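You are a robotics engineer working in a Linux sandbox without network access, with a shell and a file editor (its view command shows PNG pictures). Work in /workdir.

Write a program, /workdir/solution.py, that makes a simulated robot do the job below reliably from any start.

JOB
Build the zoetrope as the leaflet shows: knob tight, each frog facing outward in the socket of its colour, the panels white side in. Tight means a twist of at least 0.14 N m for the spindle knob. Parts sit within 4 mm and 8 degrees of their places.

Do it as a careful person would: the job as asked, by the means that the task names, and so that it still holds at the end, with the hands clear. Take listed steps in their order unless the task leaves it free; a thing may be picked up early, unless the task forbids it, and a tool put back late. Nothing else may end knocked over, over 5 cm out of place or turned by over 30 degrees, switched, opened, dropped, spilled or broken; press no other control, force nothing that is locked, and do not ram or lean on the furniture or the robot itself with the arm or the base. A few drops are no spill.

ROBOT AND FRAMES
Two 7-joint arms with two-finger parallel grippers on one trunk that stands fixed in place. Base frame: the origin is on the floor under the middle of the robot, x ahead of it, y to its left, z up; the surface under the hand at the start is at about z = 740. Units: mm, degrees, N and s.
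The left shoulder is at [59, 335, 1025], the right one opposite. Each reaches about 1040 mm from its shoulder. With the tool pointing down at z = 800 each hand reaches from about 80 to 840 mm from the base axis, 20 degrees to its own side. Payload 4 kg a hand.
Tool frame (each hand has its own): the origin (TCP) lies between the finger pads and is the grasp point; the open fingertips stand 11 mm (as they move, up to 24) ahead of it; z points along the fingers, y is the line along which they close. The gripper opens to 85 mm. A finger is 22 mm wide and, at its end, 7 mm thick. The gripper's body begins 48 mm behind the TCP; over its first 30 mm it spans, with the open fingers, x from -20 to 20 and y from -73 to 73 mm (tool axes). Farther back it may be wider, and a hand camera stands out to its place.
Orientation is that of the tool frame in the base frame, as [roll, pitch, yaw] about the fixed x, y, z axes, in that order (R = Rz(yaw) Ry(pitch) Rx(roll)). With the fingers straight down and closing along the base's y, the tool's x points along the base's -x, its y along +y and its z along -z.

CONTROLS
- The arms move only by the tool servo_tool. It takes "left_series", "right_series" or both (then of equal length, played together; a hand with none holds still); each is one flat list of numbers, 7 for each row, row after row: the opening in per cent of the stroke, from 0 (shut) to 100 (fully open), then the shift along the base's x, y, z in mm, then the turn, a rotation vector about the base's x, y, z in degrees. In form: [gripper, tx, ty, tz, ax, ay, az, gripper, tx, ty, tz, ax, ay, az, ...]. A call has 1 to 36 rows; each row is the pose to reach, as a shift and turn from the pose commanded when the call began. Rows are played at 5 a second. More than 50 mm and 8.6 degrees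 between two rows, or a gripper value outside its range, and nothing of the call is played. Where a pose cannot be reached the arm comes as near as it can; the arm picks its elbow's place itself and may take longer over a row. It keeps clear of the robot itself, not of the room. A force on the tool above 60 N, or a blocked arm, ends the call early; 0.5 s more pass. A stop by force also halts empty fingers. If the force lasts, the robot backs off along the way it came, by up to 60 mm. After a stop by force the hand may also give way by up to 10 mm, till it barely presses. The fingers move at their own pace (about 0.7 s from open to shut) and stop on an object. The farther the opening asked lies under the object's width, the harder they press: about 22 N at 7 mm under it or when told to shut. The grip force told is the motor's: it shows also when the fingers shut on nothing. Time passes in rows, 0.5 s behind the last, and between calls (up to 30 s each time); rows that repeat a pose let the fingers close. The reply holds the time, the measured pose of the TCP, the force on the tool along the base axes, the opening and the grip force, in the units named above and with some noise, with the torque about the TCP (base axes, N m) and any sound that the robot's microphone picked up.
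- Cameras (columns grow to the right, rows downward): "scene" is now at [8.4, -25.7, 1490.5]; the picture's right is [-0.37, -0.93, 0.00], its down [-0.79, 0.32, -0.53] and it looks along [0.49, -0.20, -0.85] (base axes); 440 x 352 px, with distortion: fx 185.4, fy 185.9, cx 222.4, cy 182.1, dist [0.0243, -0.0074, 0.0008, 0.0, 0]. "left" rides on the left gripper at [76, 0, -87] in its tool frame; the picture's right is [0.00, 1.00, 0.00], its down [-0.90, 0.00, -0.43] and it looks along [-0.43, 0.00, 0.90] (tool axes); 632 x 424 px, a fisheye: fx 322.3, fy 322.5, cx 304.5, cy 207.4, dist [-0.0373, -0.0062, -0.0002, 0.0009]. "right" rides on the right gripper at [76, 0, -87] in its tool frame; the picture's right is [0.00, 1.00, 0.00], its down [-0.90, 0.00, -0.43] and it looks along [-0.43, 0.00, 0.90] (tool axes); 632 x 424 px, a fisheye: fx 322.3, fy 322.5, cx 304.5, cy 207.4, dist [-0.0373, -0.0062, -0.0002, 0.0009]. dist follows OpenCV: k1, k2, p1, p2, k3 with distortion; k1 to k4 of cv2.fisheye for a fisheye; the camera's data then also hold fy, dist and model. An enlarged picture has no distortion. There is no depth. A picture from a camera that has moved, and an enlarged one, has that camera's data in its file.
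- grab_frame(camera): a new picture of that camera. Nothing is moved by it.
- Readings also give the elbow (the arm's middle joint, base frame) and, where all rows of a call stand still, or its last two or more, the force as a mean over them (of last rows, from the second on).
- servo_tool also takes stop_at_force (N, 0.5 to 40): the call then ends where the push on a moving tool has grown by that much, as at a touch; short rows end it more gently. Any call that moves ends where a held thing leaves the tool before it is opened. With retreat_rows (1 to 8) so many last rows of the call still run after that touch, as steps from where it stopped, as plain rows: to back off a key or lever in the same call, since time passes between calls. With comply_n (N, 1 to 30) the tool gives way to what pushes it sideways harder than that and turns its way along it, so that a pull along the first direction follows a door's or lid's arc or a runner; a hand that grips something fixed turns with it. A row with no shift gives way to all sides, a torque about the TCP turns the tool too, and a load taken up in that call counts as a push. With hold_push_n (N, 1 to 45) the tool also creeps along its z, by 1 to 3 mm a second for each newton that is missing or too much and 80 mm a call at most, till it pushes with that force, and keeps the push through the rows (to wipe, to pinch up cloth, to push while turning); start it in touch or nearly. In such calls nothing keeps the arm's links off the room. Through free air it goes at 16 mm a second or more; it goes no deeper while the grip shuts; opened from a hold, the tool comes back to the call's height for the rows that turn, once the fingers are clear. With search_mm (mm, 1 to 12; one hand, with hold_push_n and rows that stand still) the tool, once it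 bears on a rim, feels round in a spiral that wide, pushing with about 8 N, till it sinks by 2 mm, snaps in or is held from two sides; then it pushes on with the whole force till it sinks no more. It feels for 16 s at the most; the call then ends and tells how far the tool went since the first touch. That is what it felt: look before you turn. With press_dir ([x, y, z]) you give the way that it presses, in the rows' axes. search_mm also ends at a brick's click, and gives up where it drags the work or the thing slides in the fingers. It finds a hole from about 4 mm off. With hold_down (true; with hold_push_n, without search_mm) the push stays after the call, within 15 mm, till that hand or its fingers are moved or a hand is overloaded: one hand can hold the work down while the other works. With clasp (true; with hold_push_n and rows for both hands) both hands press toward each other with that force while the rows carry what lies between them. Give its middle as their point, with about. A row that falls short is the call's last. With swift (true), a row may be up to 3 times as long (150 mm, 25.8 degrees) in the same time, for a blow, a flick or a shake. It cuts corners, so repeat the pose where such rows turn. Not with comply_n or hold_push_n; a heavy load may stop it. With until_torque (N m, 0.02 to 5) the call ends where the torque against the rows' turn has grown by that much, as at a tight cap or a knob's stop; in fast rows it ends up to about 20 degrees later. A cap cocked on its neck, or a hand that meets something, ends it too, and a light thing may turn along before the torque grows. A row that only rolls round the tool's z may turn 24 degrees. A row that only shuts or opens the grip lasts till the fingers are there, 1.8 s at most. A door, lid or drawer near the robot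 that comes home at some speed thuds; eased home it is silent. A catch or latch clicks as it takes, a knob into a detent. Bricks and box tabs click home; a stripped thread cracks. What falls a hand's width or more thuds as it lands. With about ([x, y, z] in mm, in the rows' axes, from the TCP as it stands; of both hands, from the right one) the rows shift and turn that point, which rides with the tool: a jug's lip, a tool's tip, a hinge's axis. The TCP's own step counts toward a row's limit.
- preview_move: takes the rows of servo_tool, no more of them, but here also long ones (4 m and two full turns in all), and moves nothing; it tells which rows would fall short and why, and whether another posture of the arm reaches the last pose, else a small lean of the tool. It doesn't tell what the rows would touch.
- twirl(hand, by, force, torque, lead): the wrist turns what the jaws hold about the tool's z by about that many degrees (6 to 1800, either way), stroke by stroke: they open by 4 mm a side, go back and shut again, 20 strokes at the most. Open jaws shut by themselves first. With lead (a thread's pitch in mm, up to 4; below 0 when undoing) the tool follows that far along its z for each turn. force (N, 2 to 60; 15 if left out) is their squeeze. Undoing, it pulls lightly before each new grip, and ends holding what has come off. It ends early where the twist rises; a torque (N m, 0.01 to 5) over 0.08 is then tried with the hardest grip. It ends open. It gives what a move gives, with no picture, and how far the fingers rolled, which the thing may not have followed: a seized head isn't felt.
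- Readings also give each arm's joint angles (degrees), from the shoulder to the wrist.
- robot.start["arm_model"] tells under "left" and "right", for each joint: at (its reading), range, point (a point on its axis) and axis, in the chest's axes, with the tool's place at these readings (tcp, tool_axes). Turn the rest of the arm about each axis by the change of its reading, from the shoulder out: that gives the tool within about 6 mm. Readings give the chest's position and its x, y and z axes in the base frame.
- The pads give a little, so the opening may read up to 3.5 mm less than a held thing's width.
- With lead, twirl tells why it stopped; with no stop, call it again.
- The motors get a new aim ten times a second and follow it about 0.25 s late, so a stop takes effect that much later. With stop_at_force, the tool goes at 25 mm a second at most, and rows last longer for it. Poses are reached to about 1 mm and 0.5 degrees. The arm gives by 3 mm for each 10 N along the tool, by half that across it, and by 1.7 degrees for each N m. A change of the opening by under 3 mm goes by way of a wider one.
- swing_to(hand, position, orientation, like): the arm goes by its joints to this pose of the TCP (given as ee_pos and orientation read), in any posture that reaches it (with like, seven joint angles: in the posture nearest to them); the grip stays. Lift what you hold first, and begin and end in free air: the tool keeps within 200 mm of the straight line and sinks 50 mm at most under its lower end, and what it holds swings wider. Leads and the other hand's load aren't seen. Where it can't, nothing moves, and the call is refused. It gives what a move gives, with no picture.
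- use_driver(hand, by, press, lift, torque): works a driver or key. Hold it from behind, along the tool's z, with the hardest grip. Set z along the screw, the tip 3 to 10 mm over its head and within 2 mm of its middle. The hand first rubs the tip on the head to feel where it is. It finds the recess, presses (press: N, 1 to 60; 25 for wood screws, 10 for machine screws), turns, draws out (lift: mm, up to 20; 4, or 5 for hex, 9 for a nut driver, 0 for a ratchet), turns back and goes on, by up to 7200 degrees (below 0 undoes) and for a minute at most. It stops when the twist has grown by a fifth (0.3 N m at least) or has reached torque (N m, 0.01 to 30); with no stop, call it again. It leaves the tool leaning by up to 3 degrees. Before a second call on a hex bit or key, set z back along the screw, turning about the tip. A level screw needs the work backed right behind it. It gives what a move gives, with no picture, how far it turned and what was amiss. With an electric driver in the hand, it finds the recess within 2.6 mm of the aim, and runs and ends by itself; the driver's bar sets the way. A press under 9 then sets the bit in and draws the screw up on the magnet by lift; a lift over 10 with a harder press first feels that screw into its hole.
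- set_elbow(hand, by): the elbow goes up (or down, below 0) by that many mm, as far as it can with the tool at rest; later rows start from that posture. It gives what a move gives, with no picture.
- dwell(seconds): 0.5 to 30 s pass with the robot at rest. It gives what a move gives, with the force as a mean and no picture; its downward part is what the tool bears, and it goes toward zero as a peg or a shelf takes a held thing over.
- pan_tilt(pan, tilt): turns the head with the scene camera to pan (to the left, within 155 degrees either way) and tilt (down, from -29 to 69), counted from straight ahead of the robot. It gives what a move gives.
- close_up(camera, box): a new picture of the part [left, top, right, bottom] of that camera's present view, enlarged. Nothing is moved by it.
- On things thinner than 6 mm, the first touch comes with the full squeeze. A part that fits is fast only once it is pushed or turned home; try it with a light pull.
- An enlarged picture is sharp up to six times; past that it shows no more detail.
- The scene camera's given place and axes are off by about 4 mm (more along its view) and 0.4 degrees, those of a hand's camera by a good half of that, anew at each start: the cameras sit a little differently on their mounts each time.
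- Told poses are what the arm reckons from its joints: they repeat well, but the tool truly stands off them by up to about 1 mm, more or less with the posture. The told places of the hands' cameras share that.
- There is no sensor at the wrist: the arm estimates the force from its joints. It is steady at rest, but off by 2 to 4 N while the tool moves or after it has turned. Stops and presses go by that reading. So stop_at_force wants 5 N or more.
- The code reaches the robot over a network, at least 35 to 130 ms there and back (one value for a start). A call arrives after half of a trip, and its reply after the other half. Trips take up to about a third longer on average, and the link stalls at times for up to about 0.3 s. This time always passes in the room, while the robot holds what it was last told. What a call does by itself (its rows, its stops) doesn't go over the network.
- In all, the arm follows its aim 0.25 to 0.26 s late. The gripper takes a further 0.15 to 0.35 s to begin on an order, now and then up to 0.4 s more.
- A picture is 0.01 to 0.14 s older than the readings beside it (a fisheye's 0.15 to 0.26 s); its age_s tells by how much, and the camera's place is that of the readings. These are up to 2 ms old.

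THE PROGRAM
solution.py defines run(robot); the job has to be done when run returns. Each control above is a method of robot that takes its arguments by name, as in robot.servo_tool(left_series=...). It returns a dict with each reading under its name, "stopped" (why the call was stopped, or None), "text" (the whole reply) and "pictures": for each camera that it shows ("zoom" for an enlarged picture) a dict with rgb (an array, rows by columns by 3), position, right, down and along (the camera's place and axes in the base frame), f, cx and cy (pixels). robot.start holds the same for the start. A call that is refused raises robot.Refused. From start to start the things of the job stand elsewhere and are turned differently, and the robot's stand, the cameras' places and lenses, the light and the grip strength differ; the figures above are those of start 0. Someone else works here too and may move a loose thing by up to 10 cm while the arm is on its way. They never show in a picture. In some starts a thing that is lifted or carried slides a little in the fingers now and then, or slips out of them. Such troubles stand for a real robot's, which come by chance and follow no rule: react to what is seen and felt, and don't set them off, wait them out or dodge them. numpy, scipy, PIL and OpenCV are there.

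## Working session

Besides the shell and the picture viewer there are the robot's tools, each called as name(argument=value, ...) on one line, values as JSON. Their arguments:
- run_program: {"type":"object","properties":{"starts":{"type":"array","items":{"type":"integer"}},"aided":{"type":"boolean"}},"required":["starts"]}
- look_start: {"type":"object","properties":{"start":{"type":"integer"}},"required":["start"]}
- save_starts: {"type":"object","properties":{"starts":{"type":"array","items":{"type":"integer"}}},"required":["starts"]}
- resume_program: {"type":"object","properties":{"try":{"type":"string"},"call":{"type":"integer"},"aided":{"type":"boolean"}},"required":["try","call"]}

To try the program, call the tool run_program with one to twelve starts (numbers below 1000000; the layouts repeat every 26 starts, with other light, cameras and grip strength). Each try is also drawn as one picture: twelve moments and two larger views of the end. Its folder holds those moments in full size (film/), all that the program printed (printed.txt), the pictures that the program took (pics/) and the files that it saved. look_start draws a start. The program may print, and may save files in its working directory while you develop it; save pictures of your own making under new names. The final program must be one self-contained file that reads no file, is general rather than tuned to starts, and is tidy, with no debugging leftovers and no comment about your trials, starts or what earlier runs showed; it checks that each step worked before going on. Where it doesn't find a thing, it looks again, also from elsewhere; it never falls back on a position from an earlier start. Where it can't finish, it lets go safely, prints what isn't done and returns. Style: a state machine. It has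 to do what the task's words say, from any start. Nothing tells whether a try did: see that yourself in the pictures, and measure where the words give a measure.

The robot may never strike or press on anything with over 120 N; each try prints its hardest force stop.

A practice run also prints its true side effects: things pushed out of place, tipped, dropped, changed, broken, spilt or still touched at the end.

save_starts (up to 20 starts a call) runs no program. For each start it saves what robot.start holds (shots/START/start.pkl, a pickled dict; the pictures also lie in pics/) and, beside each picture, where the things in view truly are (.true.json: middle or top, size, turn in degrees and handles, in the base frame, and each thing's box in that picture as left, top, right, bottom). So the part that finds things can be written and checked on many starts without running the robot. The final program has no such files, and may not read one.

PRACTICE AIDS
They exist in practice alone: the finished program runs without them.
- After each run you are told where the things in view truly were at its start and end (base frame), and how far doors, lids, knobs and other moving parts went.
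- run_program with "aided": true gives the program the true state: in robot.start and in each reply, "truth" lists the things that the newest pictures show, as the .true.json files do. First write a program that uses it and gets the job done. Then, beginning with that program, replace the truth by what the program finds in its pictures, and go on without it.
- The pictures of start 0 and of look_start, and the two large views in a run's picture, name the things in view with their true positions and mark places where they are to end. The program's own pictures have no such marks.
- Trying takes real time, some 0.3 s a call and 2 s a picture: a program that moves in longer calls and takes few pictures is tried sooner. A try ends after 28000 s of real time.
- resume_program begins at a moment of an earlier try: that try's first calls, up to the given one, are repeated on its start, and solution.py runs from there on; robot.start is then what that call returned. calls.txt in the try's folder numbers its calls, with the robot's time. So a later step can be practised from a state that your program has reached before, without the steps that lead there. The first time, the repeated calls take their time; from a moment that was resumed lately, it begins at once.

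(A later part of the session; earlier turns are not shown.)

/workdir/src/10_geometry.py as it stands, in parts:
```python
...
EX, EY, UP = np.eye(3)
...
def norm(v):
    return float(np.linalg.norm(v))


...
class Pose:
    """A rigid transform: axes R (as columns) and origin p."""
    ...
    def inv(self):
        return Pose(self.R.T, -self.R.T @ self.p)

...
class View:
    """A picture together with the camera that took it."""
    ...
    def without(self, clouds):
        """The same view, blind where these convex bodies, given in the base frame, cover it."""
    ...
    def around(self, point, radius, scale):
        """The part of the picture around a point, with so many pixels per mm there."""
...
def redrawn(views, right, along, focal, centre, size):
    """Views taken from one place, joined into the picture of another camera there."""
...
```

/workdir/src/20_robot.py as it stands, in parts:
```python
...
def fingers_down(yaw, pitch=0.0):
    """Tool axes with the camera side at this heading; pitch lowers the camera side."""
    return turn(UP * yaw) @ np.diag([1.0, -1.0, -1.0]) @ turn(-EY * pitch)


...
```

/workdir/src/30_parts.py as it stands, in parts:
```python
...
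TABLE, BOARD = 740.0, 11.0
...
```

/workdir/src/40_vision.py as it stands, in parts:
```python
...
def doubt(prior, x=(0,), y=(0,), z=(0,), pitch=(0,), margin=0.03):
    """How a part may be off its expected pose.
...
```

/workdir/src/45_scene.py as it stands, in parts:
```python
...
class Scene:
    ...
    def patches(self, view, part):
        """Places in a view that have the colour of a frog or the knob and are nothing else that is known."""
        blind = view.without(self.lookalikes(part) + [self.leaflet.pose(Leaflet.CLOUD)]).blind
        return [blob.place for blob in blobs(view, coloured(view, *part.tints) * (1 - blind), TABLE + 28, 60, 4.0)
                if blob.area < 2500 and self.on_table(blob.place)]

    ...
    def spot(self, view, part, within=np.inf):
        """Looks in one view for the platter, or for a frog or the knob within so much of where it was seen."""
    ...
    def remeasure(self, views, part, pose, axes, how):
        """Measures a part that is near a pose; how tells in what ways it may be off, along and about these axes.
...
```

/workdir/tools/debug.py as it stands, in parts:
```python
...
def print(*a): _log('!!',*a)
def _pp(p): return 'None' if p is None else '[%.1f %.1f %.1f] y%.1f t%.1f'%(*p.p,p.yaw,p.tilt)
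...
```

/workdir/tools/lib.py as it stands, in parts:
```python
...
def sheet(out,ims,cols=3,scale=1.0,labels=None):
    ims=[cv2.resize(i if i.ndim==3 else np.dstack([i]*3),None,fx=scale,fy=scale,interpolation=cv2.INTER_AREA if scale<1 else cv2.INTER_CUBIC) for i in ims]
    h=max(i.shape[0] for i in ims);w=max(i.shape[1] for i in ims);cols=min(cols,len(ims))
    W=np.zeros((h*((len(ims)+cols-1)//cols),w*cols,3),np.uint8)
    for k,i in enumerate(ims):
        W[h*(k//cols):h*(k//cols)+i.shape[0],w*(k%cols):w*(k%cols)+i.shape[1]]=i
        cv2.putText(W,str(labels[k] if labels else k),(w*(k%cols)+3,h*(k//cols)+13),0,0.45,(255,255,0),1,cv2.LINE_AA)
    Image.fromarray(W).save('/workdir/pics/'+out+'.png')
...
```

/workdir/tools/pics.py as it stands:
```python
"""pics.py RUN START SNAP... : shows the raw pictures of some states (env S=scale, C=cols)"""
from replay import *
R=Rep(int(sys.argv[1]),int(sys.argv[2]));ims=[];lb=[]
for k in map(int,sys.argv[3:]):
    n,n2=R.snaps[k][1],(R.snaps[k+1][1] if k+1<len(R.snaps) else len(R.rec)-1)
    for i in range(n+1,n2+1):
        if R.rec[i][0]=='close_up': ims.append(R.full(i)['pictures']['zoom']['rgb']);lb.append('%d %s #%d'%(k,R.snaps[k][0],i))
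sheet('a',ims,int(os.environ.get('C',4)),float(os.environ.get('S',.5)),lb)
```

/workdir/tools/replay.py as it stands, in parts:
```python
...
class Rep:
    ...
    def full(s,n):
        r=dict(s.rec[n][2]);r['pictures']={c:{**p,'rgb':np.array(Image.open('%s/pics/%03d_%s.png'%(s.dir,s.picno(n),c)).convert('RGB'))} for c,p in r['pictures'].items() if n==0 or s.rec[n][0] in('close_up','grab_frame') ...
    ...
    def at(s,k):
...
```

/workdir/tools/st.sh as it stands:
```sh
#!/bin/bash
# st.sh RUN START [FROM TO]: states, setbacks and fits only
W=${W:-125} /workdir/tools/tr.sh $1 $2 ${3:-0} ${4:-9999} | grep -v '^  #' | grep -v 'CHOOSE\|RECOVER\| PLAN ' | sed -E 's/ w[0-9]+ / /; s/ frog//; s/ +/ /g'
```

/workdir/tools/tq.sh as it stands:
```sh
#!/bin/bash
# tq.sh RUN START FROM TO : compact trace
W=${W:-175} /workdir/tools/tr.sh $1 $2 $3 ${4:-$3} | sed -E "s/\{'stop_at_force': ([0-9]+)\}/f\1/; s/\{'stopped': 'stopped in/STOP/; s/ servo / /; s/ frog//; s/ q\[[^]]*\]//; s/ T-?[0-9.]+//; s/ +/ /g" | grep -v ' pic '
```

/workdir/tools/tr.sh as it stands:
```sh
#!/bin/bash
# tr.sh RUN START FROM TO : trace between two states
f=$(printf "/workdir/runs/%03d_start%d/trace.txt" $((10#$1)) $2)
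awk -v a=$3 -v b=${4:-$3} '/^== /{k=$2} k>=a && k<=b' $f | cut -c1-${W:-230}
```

```bash
cd /workdir/tools && cat > h3.py <<'E'
"""in-hand panel / knob fits for two priors"""
from replay import *
import lib,copy
lib._log=lambda *a:None
HOW={n:doubt((x, 1.5, 0.4, 1.0, 0.3, 1.0), z=(0, 5, -5, 10, 15), pitch=range(-12, 13, 3)) for n,x in(('old',2.5),('x.4',.4))}
kind=sys.argv[1];out=[]
for d in sum((sorted(glob.glob('/workdir/runs/%03d_*'%int(r))) for r in sys.argv[2:]),[]):
    run,s=int(d.split('/')[-1][:3]),int(d.split('start')[1]);R=Rep(run,s);seen=set()
    for k,(name,n,sn) in enumerate(R.snaps[:-1]):
        if name!='CARRY' or kind not in sn['part'] or '8' in sn['part'] or R.snaps[k-1][0] not in('PICK','TAKE_OVER','HAND_OVER'): continue
        b,_=R.at(k);arm,part=b.arm,b.part;pics=[]
        for i in range(n+1,R.snaps[k+1][1]+1):
            x=R.rec[i]
            if x[0]=='servo_tool' and isinstance(x[2],dict): b.rig.reading.update(x[2])
            if x[0]=='close_up': pics.append((View(R.full(i)['pictures']['zoom'],arm.camera.error,arm.camera.cast).without(arm.clouds),arm.pose,x[2].get('truth')))
        if len(pics)!=4 or not pics[1][2]: continue
        mid=part.middle
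        pl=[t for t in pics[2][2] if 'platter' in t['name']];pe=Pose(*R.snaps[k+1][2]['things']['platter'][0])(UP*20)-pl[0]['centre']
        res={}
        for nm,how in HOW.items():
            held=b.held
            for v,T,tr in pics[1::2]:
                pose,m=b.scene.remeasure([v],part,T@held,fingers_down(T.yaw),how);held=T.inv()@pose
                t=dict(centre=(T@b.held)(mid)-pe,tilt=0) if kind=='knob' else min((t for t in tr if kind in t['name']),key=lambda t:norm(pose(mid)-t['centre']))
                e=(pose(mid)-t['centre']-pe)@fingers_down(T.yaw)
            res[nm]=np.r_[e,m,pose.tilt-t['tilt']]
        out.append((run,s,k,res))
print(kind,len(out))
for nm in HOW:
    E=np.array([x[3][nm] for x in out]);print(nm,E.mean(0).round(2).tolist(),E.std(0).round(2).tolist(),(abs(E[:,0])>1.75).sum(),(abs(E[:,0])>2.5).sum())
for x in out:
    if max(abs(r[0]) for r in x[3].values())>(1 if kind=='knob' else 2): print(*x[:3],*[str(r[[0,2,4]])+'%.2f'%r[3] for r in x[3].values()])
E
(python3 h3.py panel 24 > /tmp/o1 2>&1 & python3 h3.py knob 22 24 20 > /tmp/o2 2>&1; wait); cat /tmp/o1 /tmp/o2
```

```text
panel 84
old [-0.16, 0.02, 0.01, 0.86, 0.15] [0.57, 0.5, 0.64, 0.1, 0.29] 0 0
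x.4 [-0.2, 0.02, 0.03, 0.87, 0.23] [0.65, 0.5, 0.68, 0.11, 0.46] 1 1
24 79 141 [-1.2  0.6  0.3]0.84 [-3.1  0.8  3.4]0.90
knob 28
old [0.4, 0.17, -0.85, 0.88, 0.73] [0.52, 0.34, 0.74, 0.07, 0.81] 0 0
x.4 [0.9, 0.17, -1.45, 0.91, 0.8] [0.55, 0.34, 0.66, 0.06, 0.72] 0 0
22 1 28 [ 0.5 -0.6  0.7]0.93 [ 1.  -1.2  0.9]0.94
22 12 13 [ 0.6 -0.6  1.1]0.93 [ 1.3 -1.5  1.5]0.94
22 24 36 [ 0.5 -0.7  1.2]0.82 [ 1.6 -2.   1.7]0.94
22 4 18 [ 1.7 -2.9  1.6]0.96 [ 1.4 -2.5  1.3]0.94
22 5 23 [ 0.6 -0.5  0.4]0.85 [ 1.5 -1.7  0. ]0.93
24 78 13 [ 0.5 -0.4  0.5]0.80 [ 1.4 -1.3  0.8]0.95
24 79 18 [ 1.4 -1.7  1.1]0.91 [ 1.2 -1.5  1.4]0.90
24 82 18 [ 0.6 -0.2  0.5]0.83 [ 1.2 -0.9  0.4]0.86
24 85 18 [ 0.1 -0.3  1. ]0.77 [ 1.4 -1.6  1. ]0.92
24 86 13 [ 0.6 -1.   0.5]0.93 [ 1.1 -1.5  0.2]0.94
24 89 18 [ 0.5 -0.8  0.9]0.76 [ 1.5 -1.9  1.4]0.92
20 0 13 [ 0.1 -0.6  0.4]0.93 [ 1.  -1.9  1. ]0.94
20 16 13 [-1.5  1.2  0.3]0.63 [-1.2  0.7  0.4]0.63
20 20 13 [ 0.4 -0.5  0.1]0.85 [ 1.3 -1.8  0.2]0.93
20 5 23 [ 0.8 -2.2  0.2]0.91 [ 1.2 -2.7  0.2]0.86
```

```bash
cd /workdir && tools/tq.sh 24 88 50 63 | cut -c1-150 | grep -v 'CHOOSE\|PLAN'; tools/tq.sh 24 80 42 52 | cut -c1-150 | grep -v 'CHOOSE\|PLAN'; cd tools; C=3 S=.7 python3 pics.py 24 88 50 52 57; cp ../pics/a.png ../pics/b.png;  C=3 S=.7 python3 pics.py 24 80 42 44 47
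```

```text
== 50 LOCATE orange right t645.4 w893 [339.7 246.4 740.0] y-146.7 t0.0 m0.79 
 #298 t651.9 r [291.6,252.3,906.4] [179.9,-0.1,-70.6] F[0.1,0.7,-0.5] w37.8 
 #300 t653.5 r [371.3,280.1,907.2] [179.9,0.0,-70.5] F[-4.1,-0.4,1.5] w37.8 
== 52 PICK orange right t653.5 w909 [339.3 248.9 740.0] y-147.3 t0.0 m0.95 c10.0 st1 spin0.0
 #303 t660.8 r [353.3,263.3,888.7] [179.9,0.1,87.6] F[-1.5,0.0,-1.1] w37.8 
 #304 t666.1 r [338.9,248.4,840.1] [179.9,0.0,-147.3] F[3.2,0.6,1.1] w37.8 
 #305 t668.0 r [338.9,248.5,840.4] [179.9,0.1,-147.3] F[3.3,1.0,1.1] w37.1 
 refit m1.02 d[-1.1 -1.2 0. ] r[-0. 0. 0.3] tip [-1.1 -1.2 0. ]
 #307 t669.8 r [340.3,248.4,823.9] [-180.0,-0.1,-147.8] F[4.3,-0.1,0.6] w36.7 
 #308 t671.5 r [340.2,249.0,813.0] [-179.9,-0.1,-147.8] F[-1.0,1.0,1.0] w36.7 f8 STOP row 6 (right
!! pick: the fingers met something on the way to the orange
== 53 RECOVER orange right t671.5 w935 [340.9 248.5 740.0] y-147.6 t0.1 m0.95 
 #309 t673.3 r [340.7,248.4,861.9] [179.9,0.0,-147.8] F[-1.9,0.7,-0.8] w37.1 
== 55 LOCATE orange right t673.3 w940 [340.9 248.5 740.0] y-147.6 t0.1 m0.95 
 #311 t677.1 r [426.4,249.5,913.7] [180.0,-0.2,152.4] F[-4.1,0.9,-0.5] w37.1 
 #313 t678.6 r [387.2,174.8,913.1] [180.0,-0.1,152.4] F[-1.6,1.3,1.1] w37.1 
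== 57 PICK orange right t678.6 w961 [340.9 247.8 740.0] y-147.9 t0.0 m0.94 c10.4 st1 spin0.0
 #316 t685.5 r [340.4,247.6,833.9] [-179.9,0.1,-148.2] F[-2.1,1.5,0.7] w36.7 
 #317 t686.9 r [340.4,247.7,834.2] [-179.9,0.2,-148.2] F[-1.5,1.0,0.2] w36.7 
 refit m1.01 d[-0.3 0.7 -0. ] r[-0. 0.1 -0.4] tip [-0.2 0.8 -0. ]
 #319 t688.5 r [340.3,248.8,819.0] [180.0,0.2,-147.7] F[0.1,0.6,2.0] w36.7 
 #320 t690.7 r [338.9,249.6,798.2] [-179.7,-0.1,-147.5] F[-2.8,1.9,-1.2] w36.7 f8 STOP row 8 (righ
!! pick: the fingers met something on the way to the orange
== 58 RECOVER orange right t690.7 w978 [340.7 248.6 740.0] y-147.6 t0.1 m0.94 
 #321 t692.5 r [339.9,247.9,848.1] [180.0,-0.1,-147.5] F[-3.0,-0.2,-2.0] w37.1 
== 60 LOCATE orange left t692.5 w985 [340.7 248.6 740.0] y-147.6 t0.1 m0.94 
 #322 t700.4 r [296.2,-252.1,1021.5] [-179.9,-0.1,51.1] F[-5.3,0.5,-3.6] w37.1 
 #323 t704.5 r [270.3,-549.9,1109.7] [179.9,-0.1,-44.8] F[-5.8,-1.5,-3.3] w37.1 
 #325 t707.8 l [279.8,185.5,913.0] [-179.8,0.2,75.2] F[0.0,0.0,-0.4] w85.0 
 #327 t709.2 l [361.2,163.5,914.4] [179.7,-0.1,75.0] F[-0.5,-0.4,0.3] w85.0 
== 62 PICK orange left t709.2 w1019 [340.9 246.9 740.0] y-147.7 t0.0 m0.99 c11.4 st1 spin0.0
 #329 t716.8 l [270.0,551.0,1109.4] [-180.0,-0.2,45.1] F[-0.7,-0.9,-0.2] w85.0 
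 #331 t720.3 l [353.8,254.4,837.8] [-179.9,15.3,32.2] F[-0.7,0.4,0.5] w85.0 
 #332 t722.4 l [353.8,254.5,837.9] [-179.9,15.2,32.2] F[-1.0,0.0,0.3] w36.3 
 refit m1.03 d[-0.6 -0.6 0. ] r[-0. -0. -0.1] tip [-0.7 -0.6 0. ]
 #334 t724.1 l [350.2,253.2,823.3] [-179.9,15.3,32.2] F[-0.3,0.0,-0.1] w36.3 
 #335 t726.3 l [343.6,249.1,794.0] [179.8,15.0,32.6] F[-0.9,0.3,0.4] w36.3 f8 
 #336 t727.4 l [342.3,248.7,789.4] [179.8,15.0,32.1] F[1.0,-0.6,0.7] w36.3 f8 
 #337 t729.2 l [342.5,248.7,789.3] [180.0,14.7,32.2] F[1.3,-1.2,0.4] w28.1 
 #338 t730.8 l [343.0,248.8,809.2] [180.0,14.7,32.2] F[-0.1,0.8,-0.2] w28.1 f20 
== 63 CARRY orange left t730.8 w1049 [340.0 247.0 740.0] y-147.6 t0.1 m0.99 
 #340 t737.3 l [537.1,-146.8,900.0] [-174.2,8.3,-128.5] F[0.3,1.7,-0.3] w28.1 
 #341 t739.5 l [498.4,-224.2,899.3] [179.8,14.7,-160.9] F[-0.1,2.2,-0.1] w28.1 
 refit m0.92 d[ 1.4 -0.7 0.3] r[0. 0. 0.1] tip [ 1.4 -0.7 0.3]
 platter [440.7 -246.4 772.0] y-25.8 t0.0 d [ 1.4 -0.7 0.3] 0.1
 refit m0.91 d[-0.1 -0.3 -1. ] r[-0.3 0.1 -0. ] tip [-0. -0.2 -1. ]
 #344 t745.3 l [500.0,-226.5,851.4] [-179.5,14.8,-160.7] F[0.2,1.3,-0.4] w28.1 
 refit m0.85 d[-0.2 -0.2 -0.2] r[ 0. 0. -0.] tip [-0.2 -0.2 -0.2]
 platter [440.5 -246.5 771.8] y-25.8 t0.0 d [-0.2 -0.2 -0.2] -0.0
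 refit m0.85 d[-0. 0. 0.2] r[-0.2 0.6 -0. ] tip [0.4 0.2 0.2]
 #347 t751.2 l [499.3,-225.0,843.4] [-179.3,15.3,-160.6] F[-0.1,1.9,-0.4] w28.1 
== 42 LOCATE pink right t668.9 w922 [281.5 -36.2 740.0] y-156.3 t0.0 m0.83 
 #333 t673.9 r [366.1,-47.6,912.0] [179.7,0.0,143.7] F[1.2,0.4,0.0] w37.2 
 #335 t675.3 r [316.9,-116.0,911.5] [-179.7,-0.2,143.6] F[1.2,1.5,-0.4] w37.2 
== 44 PICK pink right t675.3 w938 [281.8 -34.6 740.0] y-156.5 t0.0 m0.85 c1.4 st7 spin0.0
 #338 t682.6 r [281.4,-35.0,826.1] [179.9,0.4,23.7] F[-0.3,0.8,2.2] w37.2 
 #339 t684.3 r [281.4,-34.9,826.1] [179.9,0.4,23.7] F[-0.8,0.9,2.0] w44.0 
 refit m0.79 d[-2.7 -0.2 0. ] r[0. 0.1 0.2] tip [-2.7 -0.2 0. ]
 refit m0.79 d[-2.5 -0.2 -0.3] r[-0.1 0.1 0.1] tip [-2.4 -0.2 -0.3]
 #341 t689.4 r [278.0,-35.8,810.8] [-179.9,-0.4,23.7] F[-0.7,0.9,1.1] w44.0 
 #342 t691.5 r [278.5,-36.2,780.6] [180.0,-0.3,23.2] F[-0.1,0.8,0.1] w44.0 f8 
 #343 t692.7 r [279.0,-35.8,776.7] [180.0,0.2,23.2] F[0.1,-1.1,-0.8] w44.0 f8 
 #344 t694.7 r [278.9,-35.8,776.7] [180.0,0.2,23.2] F[0.0,-1.1,-0.8] w18.0 
!! pick: the fingers shut to 18 mm, which is not the pink
== 45 RECOVER pink right t694.7 w970 [279.3 -35.5 740.0] y-156.7 t0.1 m0.85 
 #345 t696.4 r [278.8,-35.4,826.7] [180.0,0.1,23.2] F[-0.8,-1.1,-0.8] w18.0 
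== 47 LOCATE pink right t696.4 w974 [279.3 -35.5 740.0] y-156.7 t0.1 m0.85 
 #347 t700.1 r [191.3,-27.5,911.8] [179.9,0.1,23.2] F[-1.2,-0.8,-0.7] w18.0 
 #349 t701.6 r [225.9,-104.4,911.6] [180.0,0.2,23.2] F[-0.8,-0.7,0.4] w18.0 
!! locate: the pink is not where it was
== 48 RECOVER pink right t701.6 w991 [343.2 -6.6 783.1] y21.1 t168.5 m0.97 
 #351 t705.4 r [226.2,-104.4,961.9] [180.0,0.1,23.2] F[0.0,-0.1,-0.4] w18.0 
== 50 LOCATE orange right t705.4 w1001 [228.1 124.0 740.0] y-32.2 t0.0 m0.97 
 #353 t709.4 r [175.0,55.8,913.5] [180.0,0.1,23.2] F[-0.3,-0.9,-1.5] w18.0 
 #355 t710.9 r [143.0,132.1,913.7] [179.9,0.1,23.1] F[-1.1,-1.2,-0.1] w18.0 
== 52 PICK orange right t710.9 w1013 [224.9 125.5 740.0] y-31.0 t0.0 m0.98 c2.0 st1 spin0.0
 #358 t715.2 r [225.3,124.3,833.8] [-180.0,-0.1,-30.8] F[-0.5,-1.1,-0.6] w18.0 
 #359 t717.0 r [225.3,124.3,833.8] [-180.0,-0.1,-30.8] F[-0.7,-0.8,-0.5] w44.0 
 refit m0.98 d[-1.7 -0.9 -0.1] r[0. 0. 0.3] tip [-1.7 -0.9 -0.1]
 #361 t718.9 r [224.6,126.6,819.1] [-180.0,-0.1,-31.3] F[-0.2,-0.3,-0.6] w44.0 
 #362 t721.1 r [224.7,127.3,788.8] [-180.0,-0.1,-31.3] F[-0.3,-0.3,0.9] w44.0 f8 
 #363 t722.2 r [224.5,126.6,783.8] [-180.0,-0.1,-31.3] F[-0.8,-1.1,-0.7] w44.0 f8 
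 #364 t724.0 r [224.5,126.5,783.7] [-180.0,-0.1,-31.3] F[-0.6,-1.3,-0.7] w28.4 
 #365 t725.6 r [224.6,126.8,804.4] [-180.0,-0.1,-31.3] F[1.7,1.8,0.1] w28.4 f20 
```

View /workdir/pics/a.png

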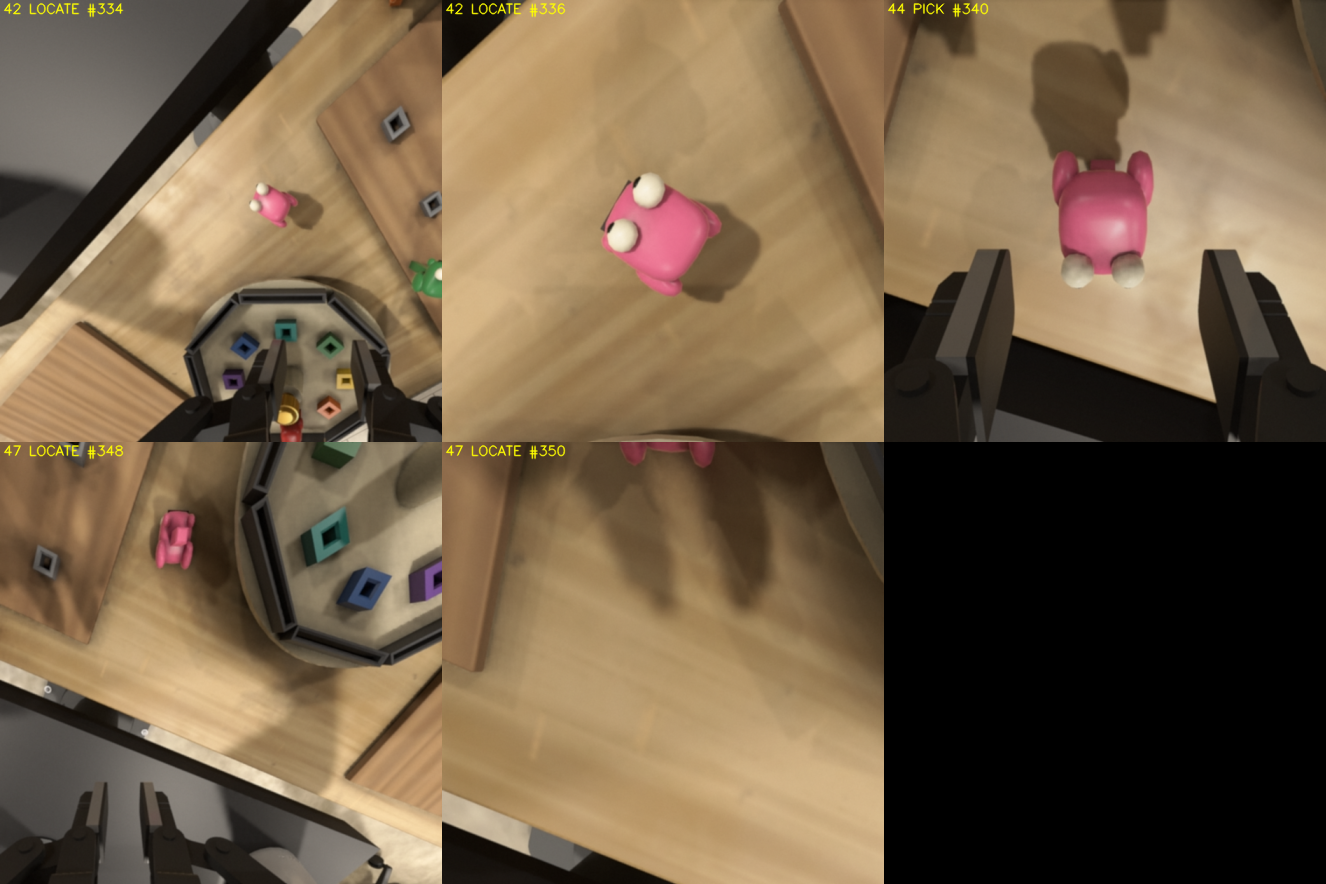

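View /workdir/pics/b.png

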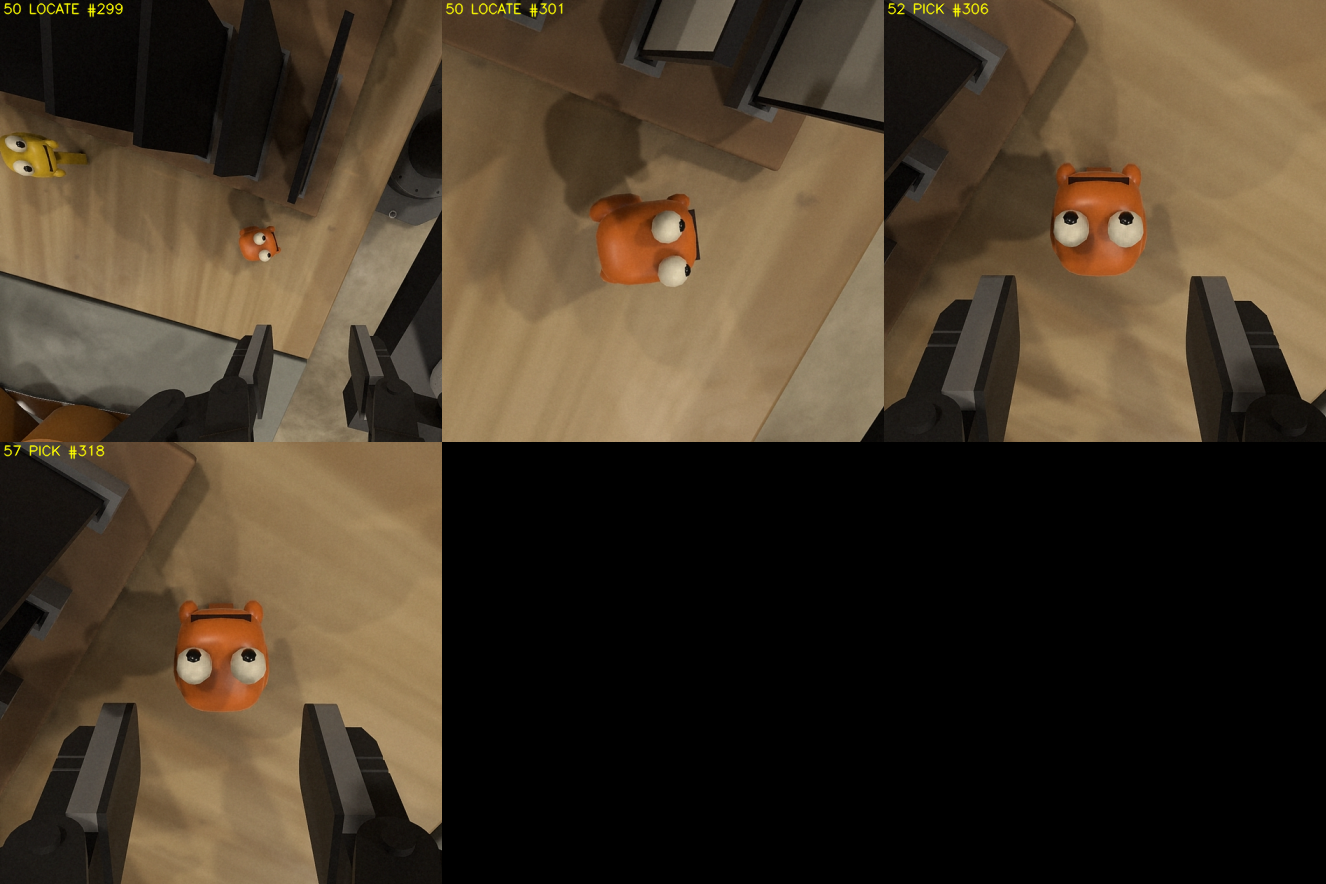

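```bash
cd /workdir && tools/st.sh 24 80 2 32 | grep -v refit | cut -c1-130; cd tools; python3 - <<'E'
from replay import *
R=Rep(24,80)
for k in (2,3,4,6,9,10,12): print(k,R.snaps[k][0],np.round(R.snaps[k][2]['things']['knob'][0][1]) if R.snaps[k][2]['things']['knob'][0] else None,R.snaps[k][2]['things']['knob'][1].get('merit'))
E
C=4 S=.5 python3 pics.py 24 80 12 15 18 21
```

```text
== 3 LOCATE platter right t57.3 [457.9 -524.9 751.0] y-90.0 t0.0 m0.00 
 foot [434.2 -139.4 740.2] y0.0 t0.0
== 5 PICK platter right t83.0 [461.3 -533.8 751.3] y-90.9 t0.2 m0.81 c0.5 stNone spin0.0
== 6 CARRY platter right t103.0 [462.6 -533.3 751.1] y-91.0 t0.1 m0.81 
== 7 INSERT platter right t112.2 [434.0 -139.5 836.1] y-40.3 t0.2 m0.81 c0.0 stNone spin0.0
== 8 RELEASE platter right t120.2 [434.5 -139.2 771.8] y-40.2 t0.2 m0.81 
== 10 SEARCH knob right t124.8 None m0.00 
== 12 LOCATE knob right t187.4 [428.2 -262.1 740.0] y0.0 t0.0 m0.53 
 platter [434.9 -139.3 772.1] y-40.3 t0.0 d [ 0.7 -0.1 0.2] -0.1
!! locate: the knob is not where it was
== 15 LOCATE knob right t202.9 [430.3 -274.2 760.9] y-175.6 t96.6 m0.42 
 platter [435.0 -139.2 772.7] y-40.2 t0.0 d [0.1 0.1 0.6] 0.0
!! locate: the knob is not where it was
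== 18 LOCATE knob right t212.1 [429.3 -260.8 739.6] y0.0 t0.0 m0.39 
 platter [434.7 -139.2 772.1] y-40.2 t0.0 d [-0.3 0. -0.5] -0.0
!! locate: the knob is not where it was
== 20 SEARCH knob right t224.4 None m0.29 
== 22 LOCATE knob right t277.3 [429.1 -262.4 740.0] y-0.0 t0.0 m0.26 
 platter [434.9 -139.2 772.2] y-40.2 t0.0 d [0.2 0. 0.1] 0.0
== 24 PICK knob right t285.0 [429.0 -260.5 739.6] y-0.0 t0.0 m0.62 c62.6 stNone spin0.0
== 25 SET_ASIDE knob right t306.0 [429.4 -259.6 739.6] y0.0 t0.0 m0.62 
== 27 LOCATE knob right t321.3 [420.5 -321.1 750.7] y0.3 t0.2 m0.62 
== 29 PICK knob right t325.2 [419.8 -322.5 750.6] y0.0 t0.0 m0.71 c3.4 stNone spin0.0
== 30 CARRY knob right t343.2 [419.5 -323.1 750.6] y0.1 t0.0 m0.71 
 platter [434.5 -139.6 772.3] y-35.7 t0.0 d [-0.3 -0.5 0.1] 4.6
 platter [434.4 -139.9 772.3] y-35.7 t0.0 d [-0.1 -0.2 -0. ] -0.1
== 31 INSERT knob right t351.9 [435.1 -140.6 837.1] y0.4 t0.4 m0.71 c0.0 stNone spin0.0
== 32 TIGHTEN knob right t356.2 [434.4 -139.7 819.9] y0.4 t0.4 m0.71 
 twist 0.37 grip 43.3
2 CHOOSE None None
3 LOCATE None None
4 PLAN None None
6 CARRY None None
9 CHOOSE None None
10 SEARCH None None
12 LOCATE [ 428. -262.  740.] 0.5348837209302325
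```

View /workdir/pics/a.png

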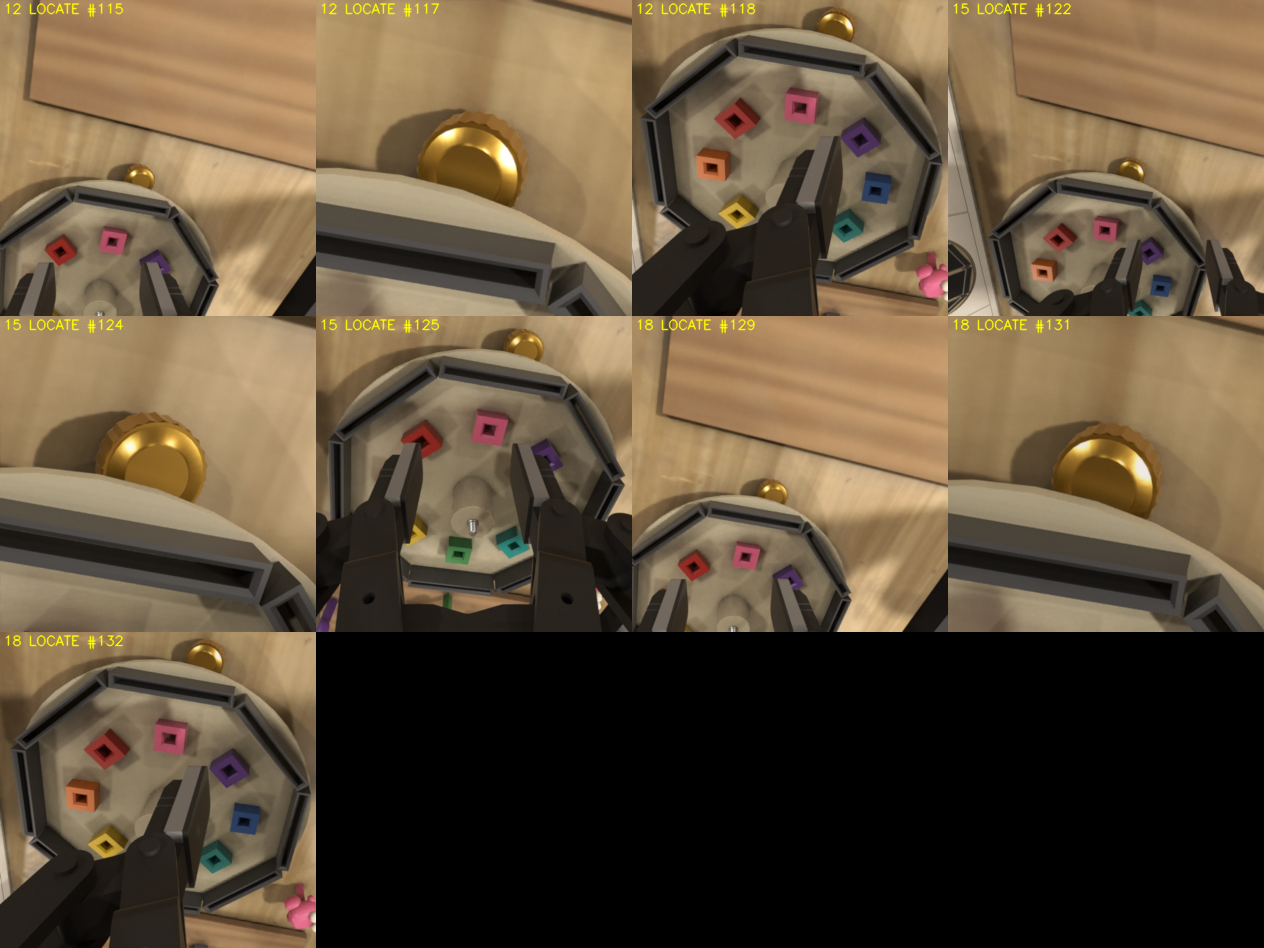

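```bash
cd /workdir/tools && cat > /tmp/e.py <<'E'
from replay import *
import lib
lib._log=lambda *a:None
for s in range(78,90):
    R=Rep(24,s);th=R.snaps[2][2]['things']
    print(s,' '.join('%s %.2f'%(n[:3],th[n][1].get('merit',0)) for n in th if 'frog' in n or n=='knob'))
R=Rep(24,80);b,st=R.at(3);sc=b.scene
n=R.snaps[1][1];tiles=[View(R.full(i)['pictures']['zoom'],b.rig.head.error,b.rig.head.cast) for i in range(n,R.snaps[2][1]) if R.rec[i][0]=='close_up' and R.rec[i][1]['camera']=='scene'][1:]
x,y,z=tiles[0].pose.p;top=redrawn(tiles, -EY, -UP, z - TABLE, (620 - y, 950 - x), (1470, 820))
a=b.rig.arms['right'];vs=[View(R.full(i)['pictures']['zoom'],a.camera.error,a.camera.cast) for i in range(n,R.snaps[4][1]) if R.rec[i][0]=='close_up' and R.rec[i][1]['camera']=='right']
ims=[]
for v in [top]+vs[:4:2]:
    print(sc.patches(v,sc.knob));f=sc.spot(v,sc.knob);print(_pp(f.pose),f.merit);ims.append(v.around(np.array([429,-260,756.]),80,3).rgb)
sheet('a',ims,3,.7)
E
PYTHONPATH=$PYTHONPATH:. python3 /tmp/e.py
```

```text
78 kno 0.75 red 0.85 ora 0.83 yel 0.90 gre 0.88 tea 0.74 blu 0.85 pur 0.84 pin 0.97
79 kno 0.63 red 0.90 ora 0.89 yel 0.95 gre 0.85 tea 0.94 blu 0.84 pur 0.97 pin 0.87
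80 kno 0.00 red 0.94 ora 0.95 yel 0.97 gre 0.85 tea 0.82 blu 0.89 pur 0.95 pin 0.83
81 kno 0.67 red 0.84 ora 0.88 yel 0.94 gre 0.89 tea 0.86 blu 0.81 pur 0.87 pin 0.89
82 kno 0.76 red 0.92 ora 0.91 yel 0.92 gre 0.86 tea 0.90 blu 0.95 pur 0.81 pin 0.89
83 kno 0.77 red 0.88 ora 0.79 yel 0.94 gre 0.81 tea 0.77 blu 0.81 pur 0.87 pin 0.86
84 kno 0.61 red 0.94 ora 0.86 yel 0.94 gre 0.76 tea 0.84 blu 0.89 pur 0.79 pin 0.86
85 kno 0.60 red 0.83 ora 0.86 yel 0.92 gre 0.90 tea 0.86 blu 0.80 pur 0.79 pin 0.89
86 kno 0.00 red 0.87 ora 0.85 yel 0.78 gre 0.83 tea 0.83 blu 0.86 pur 0.92 pin 0.87
87 kno 0.72 red 0.86 ora 0.93 yel 0.97 gre 0.85 tea 0.90 blu 0.79 pur 0.97 pin 0.89
88 kno 0.73 red 0.88 ora 0.79 yel 0.93 gre 0.85 tea 0.70 blu 0.76 pur 0.91 pin 0.90
89 kno 0.71 red 0.87 ora 1.01 yel 0.84 gre 0.82 tea 0.86 blu 0.91 pur 0.84 pin 0.91
[array([ 417.9, -250.5,  768. ])]Traceback (most recent call last):
  File "/tmp/e.py", line 13, in <module>
    print(sc.patches(v,sc.knob));f=sc.spot(v,sc.knob);print(_pp(f.pose),f.merit);ims.append(v.around(np.array([429,-260,756.]),80,3).rgb)
                                                            ^^^
NameError: name '_pp' is not defined
```

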